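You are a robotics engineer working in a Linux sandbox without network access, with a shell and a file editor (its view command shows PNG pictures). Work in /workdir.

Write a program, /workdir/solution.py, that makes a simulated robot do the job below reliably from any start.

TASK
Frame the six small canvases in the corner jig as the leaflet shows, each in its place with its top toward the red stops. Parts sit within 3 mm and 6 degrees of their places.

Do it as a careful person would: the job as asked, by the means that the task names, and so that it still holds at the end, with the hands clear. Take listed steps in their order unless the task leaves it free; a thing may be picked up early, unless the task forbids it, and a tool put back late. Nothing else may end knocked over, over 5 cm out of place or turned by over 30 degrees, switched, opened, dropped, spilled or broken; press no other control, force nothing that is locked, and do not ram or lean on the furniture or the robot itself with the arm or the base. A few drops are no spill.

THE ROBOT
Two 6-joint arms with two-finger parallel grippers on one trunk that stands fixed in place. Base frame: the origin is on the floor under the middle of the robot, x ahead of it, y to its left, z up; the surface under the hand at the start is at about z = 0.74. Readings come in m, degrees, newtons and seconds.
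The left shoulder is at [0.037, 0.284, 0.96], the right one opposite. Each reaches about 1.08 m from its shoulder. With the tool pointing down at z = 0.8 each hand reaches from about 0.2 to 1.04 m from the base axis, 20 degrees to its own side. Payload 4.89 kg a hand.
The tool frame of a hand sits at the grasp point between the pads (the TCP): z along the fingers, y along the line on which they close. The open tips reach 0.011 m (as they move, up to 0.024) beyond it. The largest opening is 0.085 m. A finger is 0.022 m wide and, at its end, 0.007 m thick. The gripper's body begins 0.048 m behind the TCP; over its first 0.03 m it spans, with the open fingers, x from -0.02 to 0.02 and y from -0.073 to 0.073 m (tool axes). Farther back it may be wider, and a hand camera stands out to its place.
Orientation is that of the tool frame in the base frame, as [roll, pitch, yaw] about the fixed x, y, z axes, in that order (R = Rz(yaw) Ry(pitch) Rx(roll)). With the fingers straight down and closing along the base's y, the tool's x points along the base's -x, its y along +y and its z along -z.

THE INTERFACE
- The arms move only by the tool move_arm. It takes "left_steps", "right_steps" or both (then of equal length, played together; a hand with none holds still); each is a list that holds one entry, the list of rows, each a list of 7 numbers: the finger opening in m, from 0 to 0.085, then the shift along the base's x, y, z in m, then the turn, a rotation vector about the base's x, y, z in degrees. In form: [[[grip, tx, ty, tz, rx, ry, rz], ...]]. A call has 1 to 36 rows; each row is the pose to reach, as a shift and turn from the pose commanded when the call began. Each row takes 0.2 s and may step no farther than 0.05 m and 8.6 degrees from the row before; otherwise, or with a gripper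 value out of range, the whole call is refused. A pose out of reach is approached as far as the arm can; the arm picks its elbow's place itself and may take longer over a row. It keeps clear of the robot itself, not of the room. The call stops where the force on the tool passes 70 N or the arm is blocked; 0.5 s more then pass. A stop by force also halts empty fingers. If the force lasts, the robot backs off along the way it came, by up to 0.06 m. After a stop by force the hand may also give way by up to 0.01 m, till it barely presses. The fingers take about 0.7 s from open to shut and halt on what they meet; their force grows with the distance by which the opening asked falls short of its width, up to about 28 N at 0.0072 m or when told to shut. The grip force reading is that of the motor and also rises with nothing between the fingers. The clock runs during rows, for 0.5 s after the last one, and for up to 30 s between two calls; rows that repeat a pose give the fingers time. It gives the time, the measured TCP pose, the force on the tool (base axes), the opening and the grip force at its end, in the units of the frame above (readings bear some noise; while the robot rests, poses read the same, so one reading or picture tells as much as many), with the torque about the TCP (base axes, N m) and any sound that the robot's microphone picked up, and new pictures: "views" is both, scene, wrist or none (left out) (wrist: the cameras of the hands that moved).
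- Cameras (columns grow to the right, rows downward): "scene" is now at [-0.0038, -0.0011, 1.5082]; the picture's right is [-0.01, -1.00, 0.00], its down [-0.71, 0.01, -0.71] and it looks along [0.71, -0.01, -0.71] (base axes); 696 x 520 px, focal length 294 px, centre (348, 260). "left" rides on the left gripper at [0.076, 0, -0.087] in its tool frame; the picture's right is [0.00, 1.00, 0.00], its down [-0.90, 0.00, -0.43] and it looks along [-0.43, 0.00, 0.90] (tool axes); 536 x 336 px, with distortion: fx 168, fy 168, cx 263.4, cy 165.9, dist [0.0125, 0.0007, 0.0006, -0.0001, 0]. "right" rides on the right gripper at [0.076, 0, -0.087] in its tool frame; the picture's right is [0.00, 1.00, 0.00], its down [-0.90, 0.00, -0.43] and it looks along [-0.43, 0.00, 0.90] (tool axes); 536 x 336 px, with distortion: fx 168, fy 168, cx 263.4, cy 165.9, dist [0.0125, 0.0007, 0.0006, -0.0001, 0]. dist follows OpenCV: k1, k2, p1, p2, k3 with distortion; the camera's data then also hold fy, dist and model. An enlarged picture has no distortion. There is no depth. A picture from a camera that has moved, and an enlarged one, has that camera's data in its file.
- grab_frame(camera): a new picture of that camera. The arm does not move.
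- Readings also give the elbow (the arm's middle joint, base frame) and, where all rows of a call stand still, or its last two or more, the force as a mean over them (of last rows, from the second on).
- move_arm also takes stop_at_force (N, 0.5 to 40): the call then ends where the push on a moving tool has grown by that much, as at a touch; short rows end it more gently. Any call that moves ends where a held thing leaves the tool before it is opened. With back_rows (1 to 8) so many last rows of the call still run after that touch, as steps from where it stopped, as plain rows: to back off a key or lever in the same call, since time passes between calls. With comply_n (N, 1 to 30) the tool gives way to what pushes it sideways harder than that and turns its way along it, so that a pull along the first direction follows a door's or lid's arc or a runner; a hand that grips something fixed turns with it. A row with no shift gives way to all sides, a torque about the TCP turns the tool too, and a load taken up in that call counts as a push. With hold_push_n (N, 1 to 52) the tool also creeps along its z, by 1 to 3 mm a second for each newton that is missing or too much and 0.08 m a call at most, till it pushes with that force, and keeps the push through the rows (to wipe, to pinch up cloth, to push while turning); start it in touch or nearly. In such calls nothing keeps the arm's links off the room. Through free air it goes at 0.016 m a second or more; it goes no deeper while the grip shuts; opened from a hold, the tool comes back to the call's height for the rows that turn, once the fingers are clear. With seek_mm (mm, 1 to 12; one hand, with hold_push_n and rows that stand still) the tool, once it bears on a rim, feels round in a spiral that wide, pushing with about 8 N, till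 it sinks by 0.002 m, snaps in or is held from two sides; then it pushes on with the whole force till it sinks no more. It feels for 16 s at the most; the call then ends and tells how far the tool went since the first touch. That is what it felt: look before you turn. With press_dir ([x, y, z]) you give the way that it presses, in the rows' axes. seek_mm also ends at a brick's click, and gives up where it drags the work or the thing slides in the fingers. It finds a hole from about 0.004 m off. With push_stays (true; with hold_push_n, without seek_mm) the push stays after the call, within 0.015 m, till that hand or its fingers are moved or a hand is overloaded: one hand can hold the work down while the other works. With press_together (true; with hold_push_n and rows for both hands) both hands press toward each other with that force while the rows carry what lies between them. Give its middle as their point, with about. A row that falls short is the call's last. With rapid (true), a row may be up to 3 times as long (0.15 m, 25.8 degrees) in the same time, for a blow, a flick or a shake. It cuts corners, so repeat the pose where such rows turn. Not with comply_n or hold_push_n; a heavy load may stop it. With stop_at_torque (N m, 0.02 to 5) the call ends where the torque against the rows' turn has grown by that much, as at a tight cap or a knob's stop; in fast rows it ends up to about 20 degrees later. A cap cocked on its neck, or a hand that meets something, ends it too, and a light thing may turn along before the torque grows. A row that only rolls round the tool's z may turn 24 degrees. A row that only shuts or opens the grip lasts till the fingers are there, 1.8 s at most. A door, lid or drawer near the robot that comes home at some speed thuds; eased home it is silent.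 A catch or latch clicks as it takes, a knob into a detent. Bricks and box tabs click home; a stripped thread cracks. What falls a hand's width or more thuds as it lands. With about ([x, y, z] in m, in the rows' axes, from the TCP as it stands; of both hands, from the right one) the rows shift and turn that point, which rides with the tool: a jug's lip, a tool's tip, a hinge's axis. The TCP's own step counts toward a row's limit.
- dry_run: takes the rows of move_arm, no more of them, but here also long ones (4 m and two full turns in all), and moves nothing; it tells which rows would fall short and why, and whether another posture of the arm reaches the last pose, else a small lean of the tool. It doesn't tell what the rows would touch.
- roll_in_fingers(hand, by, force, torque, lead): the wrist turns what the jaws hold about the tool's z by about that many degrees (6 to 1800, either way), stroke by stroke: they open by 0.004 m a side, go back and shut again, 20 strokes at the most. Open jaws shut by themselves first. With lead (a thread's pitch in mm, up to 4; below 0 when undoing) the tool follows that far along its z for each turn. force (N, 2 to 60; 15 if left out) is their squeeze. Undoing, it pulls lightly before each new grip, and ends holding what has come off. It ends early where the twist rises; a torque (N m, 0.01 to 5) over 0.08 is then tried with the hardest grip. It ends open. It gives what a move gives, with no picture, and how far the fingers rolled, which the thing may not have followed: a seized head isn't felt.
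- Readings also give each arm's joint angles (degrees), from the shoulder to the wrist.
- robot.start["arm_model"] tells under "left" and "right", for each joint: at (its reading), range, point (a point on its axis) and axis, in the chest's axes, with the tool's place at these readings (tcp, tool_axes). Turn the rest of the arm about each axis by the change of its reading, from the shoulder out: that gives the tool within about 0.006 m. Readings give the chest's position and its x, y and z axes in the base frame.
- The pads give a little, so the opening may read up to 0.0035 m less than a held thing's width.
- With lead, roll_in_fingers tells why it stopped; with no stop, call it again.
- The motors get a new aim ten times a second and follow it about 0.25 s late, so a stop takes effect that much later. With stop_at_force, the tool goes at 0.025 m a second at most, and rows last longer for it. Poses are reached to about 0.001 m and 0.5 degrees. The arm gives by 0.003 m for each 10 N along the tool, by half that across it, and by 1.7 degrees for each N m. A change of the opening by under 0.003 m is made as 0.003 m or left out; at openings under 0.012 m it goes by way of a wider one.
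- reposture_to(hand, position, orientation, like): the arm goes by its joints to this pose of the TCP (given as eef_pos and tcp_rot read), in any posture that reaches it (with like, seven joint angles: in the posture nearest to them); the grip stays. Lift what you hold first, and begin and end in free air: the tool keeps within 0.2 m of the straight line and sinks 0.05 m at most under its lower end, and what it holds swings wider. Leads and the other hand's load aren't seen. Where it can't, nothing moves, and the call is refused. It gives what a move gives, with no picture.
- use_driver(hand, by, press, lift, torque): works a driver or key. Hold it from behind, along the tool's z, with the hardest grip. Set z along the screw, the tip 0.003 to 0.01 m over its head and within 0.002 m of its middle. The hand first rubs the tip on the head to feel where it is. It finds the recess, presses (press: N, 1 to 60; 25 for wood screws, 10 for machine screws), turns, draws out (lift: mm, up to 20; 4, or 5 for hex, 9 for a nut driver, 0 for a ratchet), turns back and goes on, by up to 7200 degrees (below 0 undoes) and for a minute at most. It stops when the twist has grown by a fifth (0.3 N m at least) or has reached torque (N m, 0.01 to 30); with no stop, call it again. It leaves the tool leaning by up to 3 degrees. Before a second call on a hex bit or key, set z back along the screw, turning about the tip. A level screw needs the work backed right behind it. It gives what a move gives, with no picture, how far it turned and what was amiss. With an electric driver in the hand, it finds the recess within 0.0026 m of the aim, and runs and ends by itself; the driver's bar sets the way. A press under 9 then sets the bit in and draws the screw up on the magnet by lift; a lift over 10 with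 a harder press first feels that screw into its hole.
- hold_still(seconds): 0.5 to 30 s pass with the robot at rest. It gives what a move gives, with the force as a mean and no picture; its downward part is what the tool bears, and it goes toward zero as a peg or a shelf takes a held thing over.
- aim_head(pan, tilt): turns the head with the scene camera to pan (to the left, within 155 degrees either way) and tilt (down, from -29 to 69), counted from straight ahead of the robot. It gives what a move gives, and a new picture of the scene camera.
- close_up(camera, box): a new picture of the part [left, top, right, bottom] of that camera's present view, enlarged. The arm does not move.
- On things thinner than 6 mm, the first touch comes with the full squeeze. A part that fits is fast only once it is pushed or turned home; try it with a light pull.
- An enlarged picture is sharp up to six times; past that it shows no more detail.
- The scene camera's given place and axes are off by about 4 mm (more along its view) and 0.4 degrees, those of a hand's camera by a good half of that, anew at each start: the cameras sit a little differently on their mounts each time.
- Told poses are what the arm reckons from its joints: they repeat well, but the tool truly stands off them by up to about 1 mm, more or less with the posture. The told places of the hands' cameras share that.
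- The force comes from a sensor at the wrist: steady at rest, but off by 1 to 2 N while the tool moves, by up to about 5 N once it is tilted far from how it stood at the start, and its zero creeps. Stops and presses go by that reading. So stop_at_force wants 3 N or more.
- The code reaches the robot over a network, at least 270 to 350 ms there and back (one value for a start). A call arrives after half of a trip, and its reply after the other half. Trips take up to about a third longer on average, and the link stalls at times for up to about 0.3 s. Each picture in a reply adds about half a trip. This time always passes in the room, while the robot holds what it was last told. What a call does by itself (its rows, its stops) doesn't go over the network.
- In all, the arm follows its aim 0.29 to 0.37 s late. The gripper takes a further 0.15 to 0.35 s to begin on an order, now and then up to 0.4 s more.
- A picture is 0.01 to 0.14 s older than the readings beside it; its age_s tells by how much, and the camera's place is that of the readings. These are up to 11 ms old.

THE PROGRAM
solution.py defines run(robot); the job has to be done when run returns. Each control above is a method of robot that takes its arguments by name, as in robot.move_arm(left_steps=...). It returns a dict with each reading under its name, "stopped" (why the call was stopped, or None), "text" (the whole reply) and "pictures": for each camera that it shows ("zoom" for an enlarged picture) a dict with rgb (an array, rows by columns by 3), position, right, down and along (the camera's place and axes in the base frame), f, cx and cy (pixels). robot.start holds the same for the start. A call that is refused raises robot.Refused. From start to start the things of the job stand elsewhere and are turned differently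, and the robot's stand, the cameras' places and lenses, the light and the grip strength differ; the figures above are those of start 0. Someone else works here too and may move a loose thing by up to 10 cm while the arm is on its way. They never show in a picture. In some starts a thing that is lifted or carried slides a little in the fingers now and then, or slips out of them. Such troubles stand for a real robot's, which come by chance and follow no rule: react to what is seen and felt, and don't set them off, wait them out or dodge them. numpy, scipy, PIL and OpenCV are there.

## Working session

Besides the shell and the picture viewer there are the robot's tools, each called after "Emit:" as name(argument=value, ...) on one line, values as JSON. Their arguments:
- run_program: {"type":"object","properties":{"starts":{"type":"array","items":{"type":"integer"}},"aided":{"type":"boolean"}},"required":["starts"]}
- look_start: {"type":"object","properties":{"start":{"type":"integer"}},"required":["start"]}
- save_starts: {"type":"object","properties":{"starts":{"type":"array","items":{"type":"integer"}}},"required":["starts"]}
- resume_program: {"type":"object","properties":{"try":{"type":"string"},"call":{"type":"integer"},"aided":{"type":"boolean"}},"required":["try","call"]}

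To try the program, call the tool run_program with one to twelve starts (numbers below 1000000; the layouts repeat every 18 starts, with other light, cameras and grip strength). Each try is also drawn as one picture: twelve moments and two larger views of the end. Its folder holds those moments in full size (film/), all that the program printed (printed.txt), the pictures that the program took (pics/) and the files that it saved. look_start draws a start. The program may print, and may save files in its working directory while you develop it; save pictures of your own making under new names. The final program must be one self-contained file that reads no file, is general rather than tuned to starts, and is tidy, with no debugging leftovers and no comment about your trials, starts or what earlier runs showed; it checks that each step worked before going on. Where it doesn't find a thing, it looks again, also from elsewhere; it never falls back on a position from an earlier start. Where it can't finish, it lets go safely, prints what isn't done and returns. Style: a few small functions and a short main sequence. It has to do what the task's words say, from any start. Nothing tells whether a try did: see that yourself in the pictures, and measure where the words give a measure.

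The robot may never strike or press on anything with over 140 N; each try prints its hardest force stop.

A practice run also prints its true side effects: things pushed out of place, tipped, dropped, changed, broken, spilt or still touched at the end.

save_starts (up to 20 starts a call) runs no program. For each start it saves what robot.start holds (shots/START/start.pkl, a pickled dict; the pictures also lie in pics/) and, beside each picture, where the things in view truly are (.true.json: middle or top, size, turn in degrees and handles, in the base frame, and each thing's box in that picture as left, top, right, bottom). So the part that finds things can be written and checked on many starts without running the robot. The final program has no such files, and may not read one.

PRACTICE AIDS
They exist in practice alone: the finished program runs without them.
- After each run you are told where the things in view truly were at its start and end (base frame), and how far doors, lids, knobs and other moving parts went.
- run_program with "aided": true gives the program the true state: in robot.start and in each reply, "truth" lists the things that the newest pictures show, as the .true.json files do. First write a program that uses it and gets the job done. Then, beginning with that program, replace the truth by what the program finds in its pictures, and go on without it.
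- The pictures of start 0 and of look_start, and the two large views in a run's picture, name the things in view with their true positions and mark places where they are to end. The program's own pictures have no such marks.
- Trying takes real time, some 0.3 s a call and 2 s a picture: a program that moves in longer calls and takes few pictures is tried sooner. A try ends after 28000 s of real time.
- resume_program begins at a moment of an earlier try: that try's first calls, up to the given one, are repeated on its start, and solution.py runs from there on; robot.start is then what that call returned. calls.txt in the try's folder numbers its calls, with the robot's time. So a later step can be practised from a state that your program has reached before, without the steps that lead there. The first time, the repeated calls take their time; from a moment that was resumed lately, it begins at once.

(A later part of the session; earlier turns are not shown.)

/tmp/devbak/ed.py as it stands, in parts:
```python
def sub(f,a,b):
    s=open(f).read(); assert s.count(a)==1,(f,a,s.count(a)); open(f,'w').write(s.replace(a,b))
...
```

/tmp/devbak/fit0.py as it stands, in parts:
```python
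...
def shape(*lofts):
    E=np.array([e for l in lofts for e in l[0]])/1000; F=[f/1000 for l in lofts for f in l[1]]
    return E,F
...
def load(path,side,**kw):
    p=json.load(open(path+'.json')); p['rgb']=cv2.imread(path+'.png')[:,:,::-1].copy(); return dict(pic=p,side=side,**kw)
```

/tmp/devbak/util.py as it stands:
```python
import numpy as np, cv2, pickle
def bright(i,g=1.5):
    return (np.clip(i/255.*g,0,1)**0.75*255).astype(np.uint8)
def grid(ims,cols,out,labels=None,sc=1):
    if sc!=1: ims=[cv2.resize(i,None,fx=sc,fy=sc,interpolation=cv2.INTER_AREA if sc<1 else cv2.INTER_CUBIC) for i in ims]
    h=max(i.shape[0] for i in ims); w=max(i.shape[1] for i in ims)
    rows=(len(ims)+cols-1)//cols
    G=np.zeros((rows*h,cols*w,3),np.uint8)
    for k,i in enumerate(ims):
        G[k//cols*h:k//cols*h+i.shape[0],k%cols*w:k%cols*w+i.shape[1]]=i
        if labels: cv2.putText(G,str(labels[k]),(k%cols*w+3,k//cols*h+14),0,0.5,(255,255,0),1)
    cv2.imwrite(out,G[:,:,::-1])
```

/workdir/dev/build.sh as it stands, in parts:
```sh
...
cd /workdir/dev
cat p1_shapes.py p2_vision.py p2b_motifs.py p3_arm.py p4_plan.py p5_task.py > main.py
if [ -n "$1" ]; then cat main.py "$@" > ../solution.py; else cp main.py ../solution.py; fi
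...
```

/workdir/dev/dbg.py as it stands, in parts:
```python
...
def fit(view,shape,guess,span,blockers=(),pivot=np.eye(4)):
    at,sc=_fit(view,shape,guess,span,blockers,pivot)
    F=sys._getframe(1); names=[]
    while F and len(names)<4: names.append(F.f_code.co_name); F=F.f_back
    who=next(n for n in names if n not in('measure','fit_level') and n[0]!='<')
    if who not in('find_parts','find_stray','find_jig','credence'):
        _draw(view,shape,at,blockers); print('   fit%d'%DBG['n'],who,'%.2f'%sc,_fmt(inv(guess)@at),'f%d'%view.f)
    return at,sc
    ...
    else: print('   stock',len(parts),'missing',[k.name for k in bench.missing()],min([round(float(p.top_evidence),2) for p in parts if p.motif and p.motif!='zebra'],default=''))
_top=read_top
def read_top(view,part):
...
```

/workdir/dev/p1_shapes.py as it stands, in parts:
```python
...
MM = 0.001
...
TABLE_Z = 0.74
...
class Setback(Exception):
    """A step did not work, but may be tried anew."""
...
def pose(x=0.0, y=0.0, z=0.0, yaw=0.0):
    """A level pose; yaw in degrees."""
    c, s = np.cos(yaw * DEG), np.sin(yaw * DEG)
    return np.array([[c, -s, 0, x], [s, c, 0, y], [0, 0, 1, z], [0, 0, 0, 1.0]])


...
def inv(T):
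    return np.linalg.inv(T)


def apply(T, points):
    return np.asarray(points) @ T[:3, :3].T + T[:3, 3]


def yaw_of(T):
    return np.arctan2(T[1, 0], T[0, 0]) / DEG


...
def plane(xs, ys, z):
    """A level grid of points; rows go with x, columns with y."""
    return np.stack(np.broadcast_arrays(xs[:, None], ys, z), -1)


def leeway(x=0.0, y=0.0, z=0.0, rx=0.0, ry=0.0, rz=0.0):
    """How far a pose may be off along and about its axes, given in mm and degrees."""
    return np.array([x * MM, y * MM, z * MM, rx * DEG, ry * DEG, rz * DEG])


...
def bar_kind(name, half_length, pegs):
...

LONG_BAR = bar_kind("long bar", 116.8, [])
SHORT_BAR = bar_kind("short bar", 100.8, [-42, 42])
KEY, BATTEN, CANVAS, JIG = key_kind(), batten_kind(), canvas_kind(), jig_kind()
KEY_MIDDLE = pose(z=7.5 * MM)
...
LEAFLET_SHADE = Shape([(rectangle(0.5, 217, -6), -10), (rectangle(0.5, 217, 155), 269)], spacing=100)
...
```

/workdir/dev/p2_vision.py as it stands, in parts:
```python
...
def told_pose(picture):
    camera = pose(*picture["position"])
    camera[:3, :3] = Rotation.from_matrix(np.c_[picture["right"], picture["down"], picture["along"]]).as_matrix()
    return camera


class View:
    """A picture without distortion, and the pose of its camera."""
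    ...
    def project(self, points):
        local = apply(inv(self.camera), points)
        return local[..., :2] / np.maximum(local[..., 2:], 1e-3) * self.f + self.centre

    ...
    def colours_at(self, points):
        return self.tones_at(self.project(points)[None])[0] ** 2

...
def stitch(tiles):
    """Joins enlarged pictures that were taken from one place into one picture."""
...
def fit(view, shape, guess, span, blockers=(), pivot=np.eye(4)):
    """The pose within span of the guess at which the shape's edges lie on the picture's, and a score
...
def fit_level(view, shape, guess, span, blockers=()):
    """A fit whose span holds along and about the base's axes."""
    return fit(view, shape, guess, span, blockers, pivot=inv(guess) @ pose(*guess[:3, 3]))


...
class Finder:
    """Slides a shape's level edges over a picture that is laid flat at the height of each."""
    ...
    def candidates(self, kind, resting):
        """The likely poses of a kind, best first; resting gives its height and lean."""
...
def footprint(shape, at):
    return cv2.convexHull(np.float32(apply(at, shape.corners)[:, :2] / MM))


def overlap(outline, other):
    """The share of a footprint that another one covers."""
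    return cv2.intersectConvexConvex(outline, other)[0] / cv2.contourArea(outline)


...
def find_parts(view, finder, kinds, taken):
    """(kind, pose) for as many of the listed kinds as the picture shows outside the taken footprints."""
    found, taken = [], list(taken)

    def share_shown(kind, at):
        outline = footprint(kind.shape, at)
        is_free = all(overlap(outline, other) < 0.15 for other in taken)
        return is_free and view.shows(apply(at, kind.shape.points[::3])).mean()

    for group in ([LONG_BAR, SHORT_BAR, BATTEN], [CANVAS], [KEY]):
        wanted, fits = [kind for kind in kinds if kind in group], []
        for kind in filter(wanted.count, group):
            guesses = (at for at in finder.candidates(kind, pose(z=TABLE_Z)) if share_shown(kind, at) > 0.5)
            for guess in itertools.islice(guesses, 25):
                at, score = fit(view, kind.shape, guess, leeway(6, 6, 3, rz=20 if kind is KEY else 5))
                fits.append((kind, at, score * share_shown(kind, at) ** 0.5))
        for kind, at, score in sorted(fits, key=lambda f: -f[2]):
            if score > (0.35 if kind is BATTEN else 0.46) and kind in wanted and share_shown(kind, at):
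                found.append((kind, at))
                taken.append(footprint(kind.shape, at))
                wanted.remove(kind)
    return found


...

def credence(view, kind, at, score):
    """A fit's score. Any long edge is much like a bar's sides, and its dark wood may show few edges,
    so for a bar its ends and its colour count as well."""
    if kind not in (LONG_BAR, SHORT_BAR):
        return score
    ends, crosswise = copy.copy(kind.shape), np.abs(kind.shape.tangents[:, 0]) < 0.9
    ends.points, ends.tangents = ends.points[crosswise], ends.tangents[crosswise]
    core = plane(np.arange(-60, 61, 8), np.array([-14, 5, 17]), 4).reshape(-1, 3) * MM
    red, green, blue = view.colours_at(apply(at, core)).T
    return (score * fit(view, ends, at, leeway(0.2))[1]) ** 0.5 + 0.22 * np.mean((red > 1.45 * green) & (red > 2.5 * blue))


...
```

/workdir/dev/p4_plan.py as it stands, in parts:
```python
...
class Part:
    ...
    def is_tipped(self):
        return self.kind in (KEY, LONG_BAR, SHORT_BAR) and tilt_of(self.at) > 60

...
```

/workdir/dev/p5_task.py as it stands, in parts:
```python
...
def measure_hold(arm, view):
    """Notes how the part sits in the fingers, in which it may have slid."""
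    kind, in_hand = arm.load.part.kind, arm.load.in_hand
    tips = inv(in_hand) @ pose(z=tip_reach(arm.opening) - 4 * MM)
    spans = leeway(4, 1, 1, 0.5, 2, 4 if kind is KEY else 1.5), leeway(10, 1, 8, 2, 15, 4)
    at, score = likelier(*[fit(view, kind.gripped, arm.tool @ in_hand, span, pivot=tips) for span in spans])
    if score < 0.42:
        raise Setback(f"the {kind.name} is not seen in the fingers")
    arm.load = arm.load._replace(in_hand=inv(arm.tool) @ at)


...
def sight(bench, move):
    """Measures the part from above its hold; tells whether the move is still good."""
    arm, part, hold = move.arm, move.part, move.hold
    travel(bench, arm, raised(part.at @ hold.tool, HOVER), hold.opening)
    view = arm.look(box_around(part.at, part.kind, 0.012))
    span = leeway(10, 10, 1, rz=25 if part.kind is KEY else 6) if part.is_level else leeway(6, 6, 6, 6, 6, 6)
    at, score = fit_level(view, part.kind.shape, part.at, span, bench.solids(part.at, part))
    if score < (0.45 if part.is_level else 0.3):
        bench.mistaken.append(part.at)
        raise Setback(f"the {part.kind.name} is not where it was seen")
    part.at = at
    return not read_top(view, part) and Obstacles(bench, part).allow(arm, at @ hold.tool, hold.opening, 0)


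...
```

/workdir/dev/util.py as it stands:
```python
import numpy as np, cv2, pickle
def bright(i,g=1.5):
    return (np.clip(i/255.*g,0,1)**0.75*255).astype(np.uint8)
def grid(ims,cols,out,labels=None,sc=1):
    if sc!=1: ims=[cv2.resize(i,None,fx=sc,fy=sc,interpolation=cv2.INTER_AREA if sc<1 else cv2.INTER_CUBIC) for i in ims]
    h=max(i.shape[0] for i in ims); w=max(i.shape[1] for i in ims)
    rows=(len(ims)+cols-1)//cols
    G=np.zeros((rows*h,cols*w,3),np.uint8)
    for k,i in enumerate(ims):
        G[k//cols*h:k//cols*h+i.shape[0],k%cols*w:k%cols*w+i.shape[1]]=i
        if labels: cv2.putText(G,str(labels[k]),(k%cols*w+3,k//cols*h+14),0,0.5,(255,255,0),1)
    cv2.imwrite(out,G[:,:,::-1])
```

View /tmp/g.png

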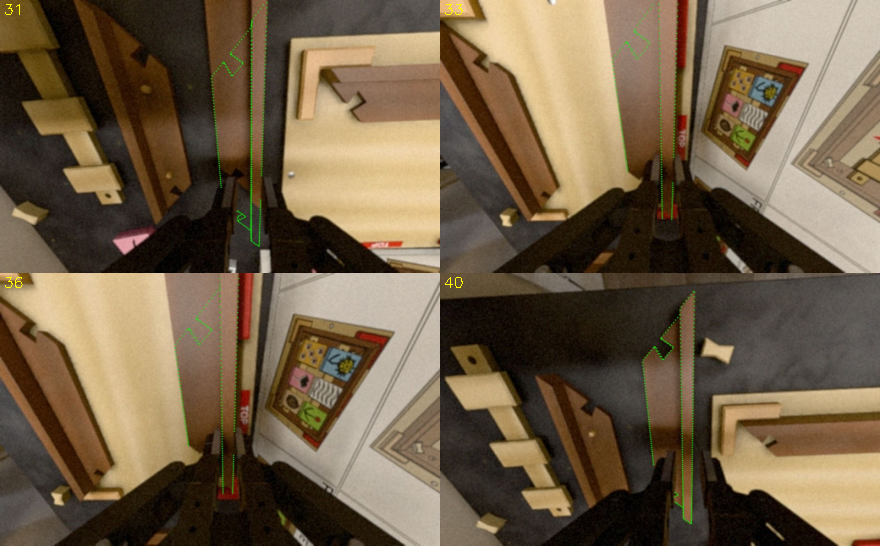

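```bash
cd /workdir/dev; cat t_survey.py; cat data.py; cat t_stray.py; sed -n 250,266p ../runs/035_start34/calls.txt; ls ../runs/035_start34/pics | sed -n 30,50p
```

```text
import time, sys
exec(open('p1_shapes.py').read()+open('p2_vision.py').read())
from data import *; from util import *
wanted=[k for st in STEPS for k,_,_ in st]
def draw(v,items,img=None):
    img=bright(v.rgb).copy() if img is None else img
    for shape,at,col in items:
        p=apply(at,shape.points); p=p[v.shows(p,[(shape,at)])]
        for x,y in v.project(p): cv2.circle(img,(int(x*8+.5),int(y*8+.5)),5,col,-1,cv2.LINE_AA,3)
    return img
if __name__=='__main__':
  for s in map(int,sys.argv[1:]):
    D=survey(s); t0=time.time(); full=View(D['full']); v=View(stitch(D['tiles']))
    low,high=find_table(full); jig,sj=find_jig(v,low,high); lf,sl=find_leaflet(full,jig)
    shadow=apply(lf,LEAFLET.corners); eye=v.camera[:3,3]; shadow=eye+(shadow-eye)*((TABLE_Z-eye[2])/(shadow[:,2:]-eye[2]))
    taken=[footprint(JIG.shape,jig),cv2.convexHull(np.float32(shadow[:,:2]/MM))]
    F=find_parts(v,Finder(v,low-.03,high+.03),wanted,taken)
    print(s,'table',low.round(3),high.round(3),'jig',jig[:2,3].round(3),round(yaw_of(jig),1),round(sj,2),'leaf',(inv(jig)@lf)[:2,3].round(3),round(yaw_of(lf),1),round(sl,2),'t',round(time.time()-t0,1))
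    out={};n=0;items=[(JIG.shape,jig,(0,255,255))]
    for k,at,sc in F:
        t=min(D['truth'],key=lambda t:np.linalg.norm(at[:2,3]-t['centre'][:2])); d=np.linalg.norm(at[:2,3]-t['centre'][:2])
        ok=d<0.035 and k.name.split()[0] in t['name']; n+=ok
        out.setdefault(k.name[:4],[]).append('%.2f'%sc+('' if ok else '!'))
        items.append((k.shape,at,(0,255,0) if ok else (255,0,0)))
    print('   ',n,out, len(D['truth']))
    cv2.imwrite(f'/tmp/sv{s}.png',draw(v,items)[:,:,::-1])
import pickle, glob, json, numpy as np
def survey(s):
    D=pickle.load(open(glob.glob(f'/workdir/runs/00[67]_start{s}/survey.pkl')[0],'rb'))
    T={(t['name'],tuple(t['centre'])):t for t in D['truth'] if 'size' in t}
    D['truth']=list(T.values()); return D
import time, sys, pickle, glob
exec(''.join(open(f).read() for f in ('p1_shapes.py','p2_vision.py','p3_arm.py','p4_plan.py')))
class R: start=pickle.load(open('/workdir/shots/0/start.pkl','rb'))
K={k.name:k for k in (LONG_BAR,SHORT_BAR,KEY,BATTEN,CANVAS,JIG)}
def parts_score(view,shape,at):
    pts=apply(at,shape.points); seen=view.shows(pts,[(shape,at)]); px,n,_=edge_samples(view,shape,at,at,())
    if len(px)<12: return 0,0
    st,off=edges_across(view,px,n,4); s=(st*np.exp(-.5*(off/.7)**2)).max(1); L=np.abs(shape.tangents[seen,0])>.9
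    return s[L].mean(),s[~L].mean()
for d in [x for a in sys.argv[1:] for x in sorted(glob.glob('/workdir/runs/'+a+'*'))]:
    V=pickle.load(open(d+'/views.pkl','rb')); low,high,jig,lf,P,_=pickle.load(open(d+'/bench.pkl','rb'))
    for v in [v for v in V if 'bar' in v['kind']][:16]:
        b=Bench(R); b.low,b.high,b.jig,b.leaflet=low,high,jig,lf; b.relief=relief_of(b); b.parts=[Part(K[n],a) for n,a in v['solids'] if n!='jig']
        view=View(dict(rgb=v['rgb'],f=v['f'],cx=v['centre'][0]+.5,cy=v['centre'][1]+.5),v['camera']); view.blockers=[(gripper_shape(.085),v['tool'])]
        view.explain([(K[n].shape,a) for n,a in v['solids']]); kind=K[v['kind']]; t0=time.time()
        at,sc=find_stray(view,kind,v['around'],Obstacles(b).could_rest)
        c=apply(at,(kind.shape.corners.min(0)+kind.shape.corners.max(0))/2)
        T=[t for t in v['truth'] if 'centre' in t and kind.name.split()[0] in t['name'] and kind.name.split()[-1] in t['name']]
        e=min([np.linalg.norm(c-t['centre']) for t in T],default=9); a,bb=parts_score(view,kind.shape,at)
        print(d[-11:],v['n'],kind.name[:7],'TRUE' if e<.015 else 'no','%.2f red %.2f'%(sc,credence(view,kind,at,0)/.22),at[:3,3].round(2),'t%.0f'%(time.time()-t0),flush=True)
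250 726.6 s hold_still
251 726.9 s close_up
252 728.3 s move_arm
253 730.4 s move_arm
254 731.5 s move_arm
255 733.2 s move_arm
256 734.8 s move_arm
257 738.6 s move_arm
258 740.3 s move_arm
259 742.1 s hold_still
260 743.8 s move_arm
261 745.6 s move_arm
262 749.4 s move_arm
263 749.7 s close_up
264 750.2 s close_up
265 750.7 s close_up
266 768.3 s move_arm
249_zoom.png
252_zoom.json
252_zoom.png
256_zoom.json
256_zoom.png
261_zoom.json
261_zoom.png
265_zoom.json
265_zoom.png
269_zoom.json
269_zoom.png
272_zoom.json
272_zoom.png
276_zoom.json
276_zoom.png
280_zoom.json
280_zoom.png
291_zoom.json
291_zoom.png
296_zoom.json
296_zoom.png
```

```bash
cd /workdir/dev; ls ../runs/035_start34/pics | grep png | tr '\n' ' ' | cut -c1-900; python3 - <<'E'
import json,glob
for f in sorted(glob.glob('/workdir/runs/035_start34/pics/*_zoom.json'))[:30]:
    j=json.load(open(f)); print(f[-13:], [round(x,2) for x in j['position']], round(j['f']))
E
```

```text
219_left.png 220_right.png 223_scene.png 224_zoom.png 225_zoom.png 226_zoom.png 229_zoom.png 231_zoom.png 235_zoom.png 238_zoom.png 240_zoom.png 241_zoom.png 242_zoom.png 245_zoom.png 249_zoom.png 252_zoom.png 256_zoom.png 261_zoom.png 265_zoom.png 269_zoom.png 272_zoom.png 276_zoom.png 280_zoom.png 291_zoom.png 296_zoom.png 308_zoom.png 309_zoom.png 310_zoom.png 314_zoom.png 323_zoom.png 326_zoom.png 332_zoom.png 336_zoom.png 346_zoom.png 349_zoom.png 363_zoom.png 365_zoom.png 367_zoom.png 368_zoom.png 369_zoom.png 372_zoom.png 382_zoom.png 385_zoom.png 391_zoom.png 394_zoom.png 403_zoom.png 407_zoom.png 413_zoom.png 416_zoom.png 425_zoom.png 428_zoom.png 434_zoom.png 439_zoom.png 448_zoom.png 451_zoom.png 462_zoom.png 465_zoom.png 475_zoom.png 478_zoom.png 489_zoom.png 492_zoom.png 501_zoom.png 505_zoom.png 516_zoom.png 520_zoom.png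 523_zoom.png 534_zoom.png 538_zoom.png 547_zoom.png 5
224_zoom.json [-0.0, -0.01, 1.51] 1054
225_zoom.json [-0.0, -0.01, 1.51] 1054
226_zoom.json [-0.0, -0.01, 1.51] 1054
229_zoom.json [0.64, -0.12, 0.92] 358
231_zoom.json [0.64, -0.12, 0.92] 221
235_zoom.json [0.64, -0.1, 0.92] 361
238_zoom.json [0.64, -0.1, 0.92] 221
240_zoom.json [-0.0, -0.01, 1.51] 1048
241_zoom.json [-0.0, -0.01, 1.51] 1048
242_zoom.json [-0.0, -0.01, 1.51] 1048
245_zoom.json [0.73, -0.1, 0.95] 168
249_zoom.json [0.8, -0.1, 0.96] 278
252_zoom.json [0.73, -0.1, 0.95] 168
256_zoom.json [0.74, -0.06, 0.95] 168
261_zoom.json [0.81, 0.05, 0.97] 293
265_zoom.json [0.75, -0.21, 0.95] 168
269_zoom.json [0.86, -0.08, 0.99] 232
272_zoom.json [0.6, -0.06, 0.95] 168
276_zoom.json [0.6, -0.06, 0.97] 281
280_zoom.json [0.63, -0.13, 0.93] 194
291_zoom.json [0.71, -0.14, 0.88] 182
296_zoom.json [0.85, -0.03, 0.92] 203
308_zoom.json [-0.0, -0.01, 1.51] 1048
309_zoom.json [-0.0, -0.01, 1.51] 1048
310_zoom.json [-0.0, -0.01, 1.51] 1048
314_zoom.json [0.59, 0.01, 0.91] 201
323_zoom.json [0.67, -0.03, 0.91] 174
326_zoom.json [0.67, -0.03, 0.9] 175
332_zoom.json [0.67, -0.03, 0.91] 197
336_zoom.json [0.67, -0.28, 0.91] 202
```

```bash
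cd /workdir/dev; cat > t_slide.py <<'E'
import time, sys, pickle, glob, json
exec(''.join(open(f).read() for f in ('p1_shapes.py','p2_vision.py')))
from util import *
def pic(d,n):
    j=json.load(open(f'{d}/pics/{n}_zoom.json')); j['rgb']=cv2.imread(f'{d}/pics/{n}_zoom.png')[:,:,::-1].copy(); return j
d='/workdir/runs/035_start34'
P=stitch([pic(d,n) for n in (308,309,310)]); v=View(P,told_pose(P))
low,high,jig,lf,_,_=pickle.load(open(d+'/bench.pkl','rb'))
seen,score=fit(v,JIG.shape,jig,leeway(0,0,8,1.5,1.5,1.2),pivot=inv(jig)@v.camera); v.camera=v.camera@inv(v.camera)@jig@inv(seen)@v.camera; print(score)
v.blockers=[(LEAFLET_SHADE,lf)]
F=Finder(v,low-.02,high+.02)
img=bright(v.rgb).copy()
for g in F.candidates(LONG_BAR,pose(z=TABLE_Z))[:25]:
    at,sc=fit(v,LONG_BAR.shape,g,leeway(6,6,3,rz=5))
    print(g[:2,3].round(3),at[:2,3].round(3),round(yaw_of(at)),'%.2f cred %.2f'%(sc,credence(v,LONG_BAR,at,sc)), '%.2f'%overlap(footprint(LONG_BAR.shape,at),footprint(JIG.shape,jig)))
c=v.project(np.array([.7,-.29,.75])).astype(int)
cv2.imwrite('/tmp/g.png',cv2.resize(img[c[1]-150:c[1]+150,c[0]-200:c[0]+200,::-1],None,fx=2,fy=2))
E
timeout 300 python3 t_slide.py
```

```text
0.7599031804235055
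[ 0.609 -0.069] [ 0.61 -0.07] 90 0.86 cred 0.93 0.00
[ 0.729 -0.371] [ 0.73  -0.371] 180 0.71 cred 0.82 0.00
[ 0.699 -0.371] [ 0.699 -0.371] 180 0.67 cred 0.69 0.00
[0.723 0.137] [0.722 0.137] 176 0.67 cred 0.76 0.00
[ 0.717 -0.371] [ 0.721 -0.371] 180 0.64 cred 0.57 0.00
[ 0.749 -0.301] [ 0.746 -0.3  ] -2 0.86 cred 1.04 0.00
[ 0.993 -0.303] [ 0.991 -0.301] -11 0.34 cred 0.25 0.00
[ 0.755 -0.265] [ 0.753 -0.266] 178 0.43 cred 0.36 0.02
[ 0.741 -0.265] [ 0.742 -0.266] 178 0.43 cred 0.36 0.02
[ 0.787 -0.267] [ 0.789 -0.268] 178 0.39 cred 0.31 0.01
[ 1.001 -0.305] [ 0.999 -0.303] -11 0.33 cred 0.25 0.00
[ 0.795 -0.267] [ 0.796 -0.268] 178 0.40 cred 0.35 0.01
[0.691 0.139] [0.691 0.14 ] 176 0.60 cred 0.57 0.00
[ 0.559 -0.055] [ 0.561 -0.056] 90 0.50 cred 0.23 0.00
[ 0.983 -0.301] [ 0.987 -0.3  ] -11 0.33 cred 0.24 0.00
[ 0.559 -0.061] [ 0.561 -0.062] 90 0.50 cred 0.21 0.00
[ 1.021 -0.275] [ 1.018 -0.274] 168 0.66 cred 0.69 0.00
[ 0.577 -0.069] [ 0.576 -0.068] 90 0.41 cred 0.35 0.00
[ 0.559 -0.037] [ 0.562 -0.04 ] 90 0.49 cred 0.22 0.00
[ 1.003 -0.271] [ 1.002 -0.27 ] 168 0.54 cred 0.47 0.00
[ 1.011 -0.273] [ 1.012 -0.271] 169 0.68 cred 0.64 0.00
[ 0.639 -0.067] [ 0.639 -0.067] 90 0.44 cred 0.28 0.38
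[ 0.639 -0.077] [ 0.639 -0.079] 90 0.44 cred 0.30 0.38
[ 1.031 -0.277] [ 1.031 -0.277] 169 0.00 cred 0.00 0.00
[ 0.559 -0.075] [ 0.561 -0.076] 90 0.51 cred 0.24 0.00
```

View /tmp/g.png

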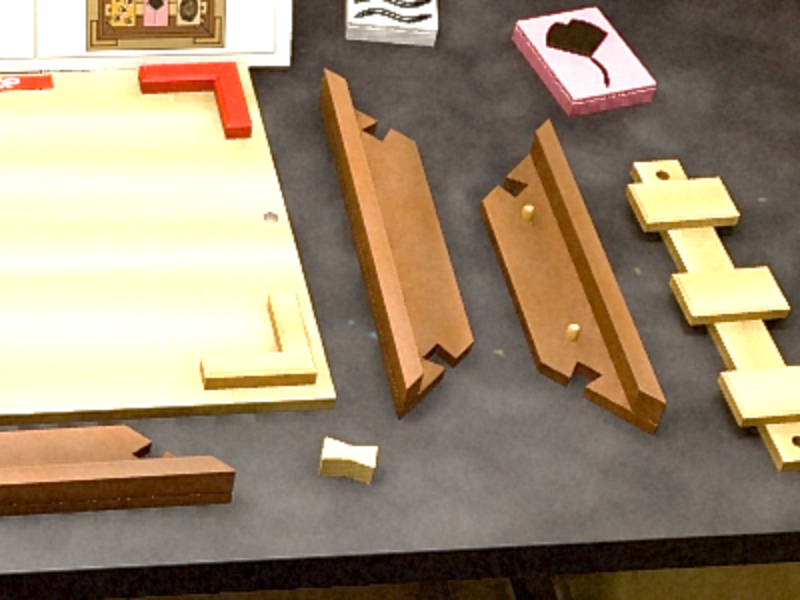

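```bash
cd /workdir/dev; python3 - <<'E'
from ed import *
sub('p2_vision.py','''def credence(view, kind, at, score):
    """A fit's score. Any long edge is much like a bar's sides, and its dark wood may show few edges,
    so for a bar its ends and its colour count as well."""
    if kind not in (LONG_BAR, SHORT_BAR):
        return score
    ends, crosswise = copy.copy(kind.shape), np.abs(kind.shape.tangents[:, 0]) < 0.9
    ends.points, ends.tangents = ends.points[crosswise], ends.tangents[crosswise]
    core = plane(np.arange(-60, 61, 8), np.array([-14, 5, 17]), 4).reshape(-1, 3) * MM
    red, green, blue = view.colours_at(apply(at, core)).T
    return (score * fit(view, ends, at, leeway(0.2))[1]) ** 0.5 + 0.22 * np.mean((red > 1.45 * green) & (red > 2.5 * blue))
''','''def ends_score(view, bar, at):
    ends, crosswise = copy.copy(bar.shape), np.abs(bar.shape.tangents[:, 0]) < 0.9
    ends.points, ends.tangents = ends.points[crosswise], ends.tangents[crosswise]
    return fit(view, ends, at, leeway(0.2))[1]


def is_off_lengthwise(view, kind, at):
    """A bar's sides match a pose even if it has been pushed along them; its ends do not."""
    return kind in BARS and ends_score(view, kind, at) < 0.2


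def credence(view, kind, at, score):
    """A fit's score. Any long edge is much like a bar's sides, and its dark wood may show few edges,
    so for a bar its ends and its colour count as well."""
    if kind not in BARS:
        return score
    core = plane(np.arange(-60, 61, 8), np.array([-14, 5, 17]), 4).reshape(-1, 3) * MM
    red, green, blue = view.colours_at(apply(at, core)).T
    return (score * ends_score(view, kind, at)) ** 0.5 + 0.22 * np.mean((red > 1.45 * green) & (red > 2.5 * blue))
''')
sub('p1_shapes.py','''LONG_BAR = bar_kind("long bar", 116.8, [])
SHORT_BAR = bar_kind("short bar", 100.8, [-42, 42])
''','''BARS = LONG_BAR, SHORT_BAR = bar_kind("long bar", 116.8, []), bar_kind("short bar", 100.8, [-42, 42])
''')
sub('p4_plan.py','self.kind in (KEY, LONG_BAR, SHORT_BAR) and','self.kind in (KEY, *BARS) and')
sub('p2_vision.py','([LONG_BAR, SHORT_BAR, BATTEN], [CANVAS], [KEY])','([*BARS, BATTEN], [CANVAS], [KEY])')
sub('p5_task.py','''    if score < (0.45 if part.is_level else 0.3):''','''    if score < (0.45 if part.is_level else 0.3) or is_off_lengthwise(view, part.kind, at):''')
sub('p5_task.py','''    if score < 0.42:
        raise Setback(f"the {kind.name} is not seen in the fingers")''','''    if score < 0.42 or is_off_lengthwise(view, kind, at):
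        raise Setback(f"the {kind.name} is not seen in the fingers")''')
sub('dbg.py','''not in('find_parts','find_stray','find_jig','credence'):''','''not in('find_parts','find_stray','find_jig','credence','ends_score'):''')
sub('dbg.py','''_top=read_top''','''_ends=ends_score
def ends_score(view,bar,at):
    s=_ends(view,bar,at)
    if sys._getframe(1).f_code.co_name=='is_off_lengthwise': print('   ends %.2f'%s,sys._getframe(2).f_code.co_name)
    return s
_top=read_top''')
E
./build.sh dbg.py
cat >> t_slide.py <<'E'
print('--')
for n,g in ((336,pose(.739,-.292,.7404,-2)),(372,pose(.682,-.288,.7404,-2))):
    P=pic(d,n); w=View(P,told_pose(P)); at,sc=fit_level(w,LONG_BAR.shape,g,leeway(10,10,1,rz=6)); print(n,at[:3,3],sc,ends_score(w,LONG_BAR,at))
E
timeout 300 python3 t_slide.py | tail -3
```

```text
1524 main.py
--
336 [ 0.745823   -0.29121813  0.74086709] 0.49236958203080966 0.13900543798804382
372 [ 0.6795607  -0.28746004  0.74055397] 0.7500042865888169 0.6337413978474246
```

Emit:
run_program(starts=[54,55,56,57,58,59], aided=true)

```text
start 54: the program ran to its end; ended at 2163 s after 967 calls; force stops 0; side effects: none; picture: runs/036_start54/film.png
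truly, at the start (base frame, m): long frame bar middle [0.71, 0.083, 0.752], turned 7.0 degrees; short frame bar middle [0.673, 0.181, 0.752], turned 174.0 degrees; long frame bar middle [0.689, -0.301, 0.752], turned 0.0 degrees; short frame bar middle [0.681, -0.373, 0.752], turned 176.0 degrees; bow tie key middle [0.615, -0.209, 0.747], turned 29.0 degrees; bow tie key middle [0.993, -0.44, 0.747], turned -18.0 degrees; bow tie key middle [0.823, 0.147, 0.747], turned -176.0 degrees; bow tie key middle [0.88, 0.119, 0.747], turned -103.0 degrees; mounting batten middle [0.696, 0.382, 0.748], turned 143.0 degrees; mounting batten middle [0.717, -0.462, 0.748], turned 11.0 degrees; dandelion canvas middle [0.946, -0.51, 0.751], turned -99.0 degrees; zebra canvas middle [0.881, -0.336, 0.748], turned -103.0 degrees; ladybird canvas middle [0.976, 0.234, 0.751], turned -10.0 degrees; leopard canvas middle [0.939, 0.361, 0.748], turned 149.0 degrees; ginkgo canvas middle [0.895, -0.432, 0.748], turned -87.0 degrees; knot canvas middle [0.867, 0.262, 0.75], turned 72.0 degrees
truly, at the end (base frame, m): long frame bar middle [0.686, -0.105, 0.761], turned -90.0 degrees; short frame bar middle [0.765, -0.2, 0.761], turned 0.0 degrees; long frame bar middle [0.844, -0.105, 0.761], turned 90.0 degrees; short frame bar middle [0.765, -0.01, 0.761], turned -180.0 degrees; bow tie key middle [0.836, -0.192, 0.756], turned 46.0 degrees; bow tie key middle [0.694, -0.192, 0.756], turned -45.0 degrees; bow tie key middle [0.836, -0.018, 0.756], turned 135.0 degrees; bow tie key middle [0.694, -0.018, 0.756], turned -135.0 degrees; mounting batten middle [0.723, -0.106, 0.765], turned 90.0 degrees; mounting batten middle [0.807, -0.105, 0.765], turned -90.0 degrees; dandelion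 canvas middle [0.807, -0.039, 0.776], turned -90.0 degrees; zebra canvas middle [0.807, -0.105, 0.773], turned -90.0 degrees; ladybird canvas middle [0.807, -0.171, 0.776], turned -90.0 degrees; leopard canvas middle [0.723, -0.04, 0.773], turned -90.0 degrees; ginkgo canvas middle [0.722, -0.106, 0.773], turned -90.0 degrees; knot canvas middle [0.722, -0.171, 0.775], turned -90.0 degrees
                                                                                                                                                                                                                                                                                                                                                                                                                                                                                                                                                                                                                                                                                                                                                                                                                                                                                                                                                                                                                                                                                                                                                                                                                                                                                                                                                                                                                                                                                                                                                                                                                                                                                                                                                                                                                                                                                                                                                                                                                                                                                      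                                                                                                                                                                                                                                                                                                                                                                                                                                                                                                            .

start 55: the program ran to its end; ended at 902 s after 480 calls; force stops 0; side effects: none; picture: runs/036_start55/film.png
truly, at the start (base frame, m): long frame bar middle [0.555, -0.007, 0.752], turned 0.0 degrees; short frame bar middle [0.571, 0.062, 0.752], turned 4.0 degrees; long frame bar middle [0.565, -0.398, 0.752], turned 0.0 degrees; short frame bar middle [0.549, -0.481, 0.752], turned 2.0 degrees; bow tie key middle [0.459, -0.352, 0.747], turned -156.0 degrees; bow tie key middle [0.707, -0.536, 0.747], turned 43.0 degrees; bow tie key middle [0.447, 0.231, 0.747], turned -123.0 degrees; bow tie key middle [0.522, 0.134, 0.747], turned -49.0 degrees; mounting batten middle [0.722, 0.22, 0.748], turned 70.0 degrees; mounting batten middle [0.548, -0.56, 0.748], turned -4.0 degrees; dandelion canvas middle [0.657, -0.636, 0.751], turned 92.0 degrees; zebra canvas middle [0.448, -0.282, 0.748], turned 47.0 degrees; ladybird canvas middle [0.714, -0.006, 0.751], turned 0.0 degrees; leopard canvas middle [0.514, 0.315, 0.748], turned -174.0 degrees; ginkgo canvas middle [0.866, -0.591, 0.748], turned -131.0 degrees; knot canvas middle [0.845, 0.089, 0.75], turned 4.0 degrees
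truly, at the end (base frame, m): long frame bar middle [0.536, -0.205, 0.761], turned -90.0 degrees; short frame bar middle [0.615, -0.11, 0.761], turned 180.0 degrees; long frame bar middle [0.694, -0.205, 0.761], turned 90.0 degrees; short frame bar middle [0.615, -0.3, 0.761], turned 0.0 degrees; bow tie key middle [0.544, -0.292, 0.756], turned 136.0 degrees; bow tie key middle [0.686, -0.292, 0.756], turned 45.0 degrees; bow tie key middle [0.544, -0.119, 0.756], turned -137.0 degrees; bow tie key middle [0.686, -0.118, 0.756], turned -45.0 degrees; mounting batten middle [0.657, -0.206, 0.765], turned 90.0 degrees; mounting batten middle [0.573, -0.206, 0.765], turned 90.0 degrees; dandelion canvas middle [0.657, -0.14, 0.776], turned -90.0 degrees; zebra canvas middle [0.657, -0.206, 0.773], turned 90.0 degrees; ladybird canvas middle [0.657, -0.272, 0.776], turned -90.0 degrees; leopard canvas middle [0.573, -0.14, 0.773], turned -90.0 degrees; ginkgo canvas middle [0.573, -0.206, 0.773], turned -90.0 degrees; knot canvas middle [0.574, -0.272, 0.775], turned -90.0 degrees
                                                                                                                                                                                                                                                                                                                                                                                                                                                                                                                                                                                                                                                                                                                                                                                                                                                                                                                                                                                                                                                                                                                                                                                                                                                                                                                                                    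                                                                                                                                                                                                                                                                                                                                                                                                                                                                                                                                                                                                                                                                                                                                                                                                                                                                                                                                                                                                                                                                                                                                                                                                                                              .

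start 56: the program ran to its end; ended at 973 s after 525 calls; force stops 0; side effects: none; picture: runs/036_start56/film.png
truly, at the start (base frame, m): long frame bar middle [0.562, -0.066, 0.752], turned 89.0 degrees; short frame bar middle [0.67, 0.168, 0.752], turned -72.0 degrees; long frame bar middle [0.657, -0.303, 0.752], turned -4.0 degrees; short frame bar middle [0.665, -0.371, 0.752], turned 0.0 degrees; bow tie key middle [0.748, -0.559, 0.747], turned 51.0 degrees; bow tie key middle [0.662, 0.372, 0.747], turned -26.0 degrees; bow tie key middle [0.706, 0.333, 0.747], turned 108.0 degrees; mounting batten middle [0.876, 0.399, 0.748], turned 11.0 degrees; mounting batten middle [0.664, -0.472, 0.748], turned 6.0 degrees; dandelion canvas middle [0.983, -0.507, 0.751], turned -133.0 degrees; zebra canvas middle [0.853, -0.415, 0.748], turned -144.0 degrees; ladybird canvas middle [0.953, 0.256, 0.751], turned -88.0 degrees; leopard canvas middle [0.795, 0.219, 0.748], turned 29.0 degrees; ginkgo canvas middle [0.982, -0.389, 0.748], turned -14.0 degrees; knot canvas middle [0.793, 0.119, 0.75], turned -112.0 degrees; teal t-shirt middle [0.672, 0.624, 0.766], its own corners (two of the hem, then the upper outer ends) [[0.69, 0.616, 0.741], [0.656, 0.675, 0.741], [0.634, 0.711, 0.745], [0.738, 0.551, 0.741]], the middle of its top edge [0.672, 0.739, 0.741], 24% lying open
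truly, at the end (base frame, m): long frame bar middle [0.794, -0.104, 0.761], turned 90.0 degrees; short frame bar middle [0.715, -0.01, 0.761], turned 180.0 degrees; long frame bar middle [0.636, -0.104, 0.761], turned -90.0 degrees; short frame bar middle [0.715, -0.2, 0.761], turned 0.0 degrees; bow tie key middle [0.786, -0.018, 0.756], turned -44.0 degrees; bow tie key middle [0.644, -0.018, 0.756], turned 44.0 degrees; mounting batten middle [0.757, -0.105, 0.765], turned -90.0 degrees; mounting batten middle [0.672, -0.104, 0.765], turned 90.0 degrees; dandelion canvas middle [0.756, -0.039, 0.776], turned -90.0 degrees; zebra canvas middle [0.756, -0.105, 0.773], turned -90.0 degrees; ladybird canvas middle [0.756, -0.171, 0.776], turned -90.0 degrees; leopard canvas middle [0.672, -0.038, 0.773], turned -90.0 degrees; ginkgo canvas middle [0.672, -0.104, 0.773], turned -90.0 degrees; knot canvas middle [0.672, -0.17, 0.775], turned -90.0 degrees
                                                                                                                                                                                                                                                                                                                                                                                                                                                                                                                                                                                                                                                                                                                                                                                                                                                                                                                                                                                                                                                                                                                                                                                                                                                                                                                                                                                                                                                                                    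                                                                                                                                                                                                                                                                                                                                                                                                                                                                                                                                                                                                                                                                                                                                                                                                                                                                                                                                                                                                                                                                                                              .

start 57: the program ran to its end; ended at 940 s after 513 calls; force stops 0; side effects: none; picture: runs/036_start57/film.png
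truly, at the start (base frame, m): long frame bar middle [0.73, 0.084, 0.752], turned 5.0 degrees; short frame bar middle [0.699, 0.162, 0.752], turned 4.0 degrees; long frame bar middle [0.716, -0.275, 0.752], turned 6.0 degrees; short frame bar middle [0.674, -0.375, 0.752], turned -3.0 degrees; bow tie key middle [0.863, -0.306, 0.747], turned -116.0 degrees; bow tie key middle [0.929, -0.526, 0.747], turned -17.0 degrees; bow tie key middle [0.995, 0.187, 0.747], turned -13.0 degrees; bow tie key middle [0.597, 0.234, 0.747], turned 22.0 degrees; mounting batten middle [0.695, 0.325, 0.748], turned 83.0 degrees; mounting batten middle [0.701, -0.461, 0.748], turned 2.0 degrees; dandelion canvas middle [0.739, -0.54, 0.751], turned -98.0 degrees; zebra canvas middle [0.888, -0.388, 0.748], turned 3.0 degrees; ladybird canvas middle [1.038, 0.264, 0.751], turned -145.0 degrees; leopard canvas middle [0.898, 0.21, 0.748], turned 27.0 degrees; ginkgo canvas middle [1.045, -0.442, 0.748], turned 146.0 degrees; knot canvas middle [0.804, 0.377, 0.75], turned 154.0 degrees
truly, at the end (base frame, m): long frame bar middle [0.686, -0.105, 0.761], turned -90.0 degrees; short frame bar middle [0.766, -0.01, 0.761], turned -180.0 degrees; long frame bar middle [0.844, -0.105, 0.761], turned 90.0 degrees; short frame bar middle [0.765, -0.2, 0.761], turned 0.0 degrees; bow tie key middle [0.836, -0.192, 0.756], turned -135.0 degrees; bow tie key middle [0.694, -0.192, 0.756], turned -43.0 degrees; bow tie key middle [0.837, -0.018, 0.756], turned -45.0 degrees; bow tie key middle [0.695, -0.018, 0.756], turned 44.0 degrees; mounting batten middle [0.723, -0.105, 0.765], turned 90.0 degrees; mounting batten middle [0.807, -0.104, 0.765], turned 90.0 degrees; dandelion canvas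 middle [0.807, -0.038, 0.776], turned -90.0 degrees; zebra canvas middle [0.807, -0.104, 0.773], turned 90.0 degrees; ladybird canvas middle [0.807, -0.17, 0.776], turned -90.0 degrees; leopard canvas middle [0.723, -0.039, 0.773], turned -90.0 degrees; ginkgo canvas middle [0.723, -0.105, 0.773], turned -90.0 degrees; knot canvas middle [0.723, -0.171, 0.775], turned -90.0 degrees
                                                                                                                                                                                                                                                                                                                                                                                                                                                                                                                                                                                                                                                                                                                                                                                                                                                                                                                                                                                                                                                                                                                                                                                                                                                                                                                                                                                                                                                                                                                                                                                                                                                                                                                                                                                                                                                                                                                                                                                                                                                                                              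                                                                                                                                                                                                                                                                                                                                                                                                                                                                                                    .

start 58: the program ran to its end; ended at 1025 s after 548 calls; force stops 0; side effects: none; picture: runs/036_start58/film.png
truly, at the start (base frame, m): long frame bar middle [0.572, 0.092, 0.752], turned -2.0 degrees; short frame bar middle [0.55, 0.17, 0.752], turned 0.0 degrees; long frame bar middle [0.559, -0.285, 0.752], turned 170.0 degrees; short frame bar middle [0.541, -0.377, 0.752], turned -2.0 degrees; bow tie key middle [0.492, -0.543, 0.747], turned 5.0 degrees; bow tie key middle [0.726, -0.27, 0.747], turned -25.0 degrees; bow tie key middle [0.763, 0.3, 0.747], turned 104.0 degrees; bow tie key middle [0.436, 0.298, 0.747], turned -82.0 degrees; mounting batten middle [0.599, 0.241, 0.748], turned -2.0 degrees; mounting batten middle [0.565, -0.45, 0.748], turned 0.0 degrees; dandelion canvas middle [0.836, -0.518, 0.751], turned -118.0 degrees; zebra canvas middle [0.727, -0.378, 0.748], turned 100.0 degrees; ladybird canvas middle [0.788, 0.213, 0.751], turned 24.0 degrees; leopard canvas middle [0.54, 0.415, 0.748], turned -144.0 degrees; ginkgo canvas middle [0.733, -0.479, 0.748], turned 114.0 degrees; knot canvas middle [0.674, 0.385, 0.75], turned -104.0 degrees
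truly, at the end (base frame, m): long frame bar middle [0.536, -0.105, 0.761], turned -90.0 degrees; short frame bar middle [0.615, -0.01, 0.761], turned -180.0 degrees; long frame bar middle [0.694, -0.105, 0.761], turned 90.0 degrees; short frame bar middle [0.615, -0.2, 0.761], turned 0.0 degrees; bow tie key middle [0.544, -0.192, 0.756], turned -45.0 degrees; bow tie key middle [0.686, -0.018, 0.756], turned 135.0 degrees; bow tie key middle [0.544, -0.018, 0.756], turned -135.0 degrees; mounting batten middle [0.572, -0.105, 0.765], turned -90.0 degrees; mounting batten middle [0.656, -0.105, 0.765], turned 90.0 degrees; dandelion canvas middle [0.656, -0.039, 0.776], turned -90.0 degrees; zebra canvas middle [0.656, -0.105, 0.773], turned 90.0 degrees; ladybird canvas middle [0.656, -0.171, 0.776], turned -90.0 degrees; leopard canvas middle [0.572, -0.039, 0.773], turned -90.0 degrees; ginkgo canvas middle [0.572, -0.105, 0.773], turned -90.0 degrees; knot canvas middle [0.572, -0.171, 0.775], turned -90.0 degrees
                                                                                                                                                                                                                                                                                                                                                                                                                                                                                                                                                                                                                                                                                                                                                                                                                                                                                                                                                                                                                                                                                                                                                                                                                                                                                                                                                                                                                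                                                                                                                                                                                                                                                                                                                                                                                                                                                                                                                                                                                                                                                                                                                                                                                                                                                                                                                                                                                                                                                                                                                                                                                  .

start 59: the program ran to its end; ended at 982 s after 529 calls; force stops 0; side effects: none; picture: runs/036_start59/film.png
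truly, at the start (base frame, m): long frame bar middle [0.697, 0.039, 0.752], turned 8.0 degrees; short frame bar middle [0.804, 0.159, 0.752], turned 6.0 degrees; long frame bar middle [0.711, -0.353, 0.752], turned -2.0 degrees; short frame bar middle [0.73, -0.417, 0.752], turned 0.0 degrees; bow tie key middle [0.649, -0.592, 0.747], turned -59.0 degrees; bow tie key middle [0.742, -0.578, 0.747], turned -160.0 degrees; bow tie key middle [0.966, 0.124, 0.747], turned 45.0 degrees; bow tie key middle [0.815, 0.228, 0.747], turned -13.0 degrees; mounting batten middle [0.728, 0.376, 0.748], turned 9.0 degrees; mounting batten middle [0.741, -0.517, 0.748], turned 3.0 degrees; dandelion canvas middle [1.028, -0.512, 0.751], turned 179.0 degrees; zebra canvas middle [0.938, -0.415, 0.748], turned -84.0 degrees; ladybird canvas middle [0.638, 0.148, 0.751], turned -123.0 degrees; leopard canvas middle [0.898, 0.293, 0.748], turned -32.0 degrees; ginkgo canvas middle [0.905, -0.537, 0.748], turned -60.0 degrees; knot canvas middle [0.888, 0.068, 0.75], turned -70.0 degrees
truly, at the end (base frame, m): long frame bar middle [0.686, -0.155, 0.761], turned -90.0 degrees; short frame bar middle [0.765, -0.06, 0.761], turned -180.0 degrees; long frame bar middle [0.844, -0.155, 0.761], turned 90.0 degrees; short frame bar middle [0.764, -0.25, 0.761], turned 0.0 degrees; bow tie key middle [0.835, -0.242, 0.756], turned 45.0 degrees; bow tie key middle [0.694, -0.068, 0.756], turned 45.0 degrees; mounting batten middle [0.722, -0.154, 0.765], turned -90.0 degrees; mounting batten middle [0.806, -0.155, 0.765], turned 90.0 degrees; dandelion canvas middle [0.806, -0.089, 0.776], turned -90.0 degrees; zebra canvas middle [0.806, -0.155, 0.773], turned -90.0 degrees; ladybird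 canvas middle [0.806, -0.221, 0.776], turned -90.0 degrees; leopard canvas middle [0.722, -0.088, 0.773], turned -90.0 degrees; ginkgo canvas middle [0.722, -0.154, 0.773], turned -90.0 degrees; knot canvas middle [0.722, -0.22, 0.775], turned -90.0 degrees
                                                                                                                                                                                                                                                                                                                                                                                                                                                                                                                                                                                                                                                                                                                                                                                                                                                                                                                                                                                                                                                                                                                                                                                                                                                                                                                                                                                                                                                                                                                                                                                                                                                                                                                                                                                                                                                                                                                                                                                                                                                                                                                                                                                                                             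                                                                                                                                                                                                                                                                                                                                                                     .
```

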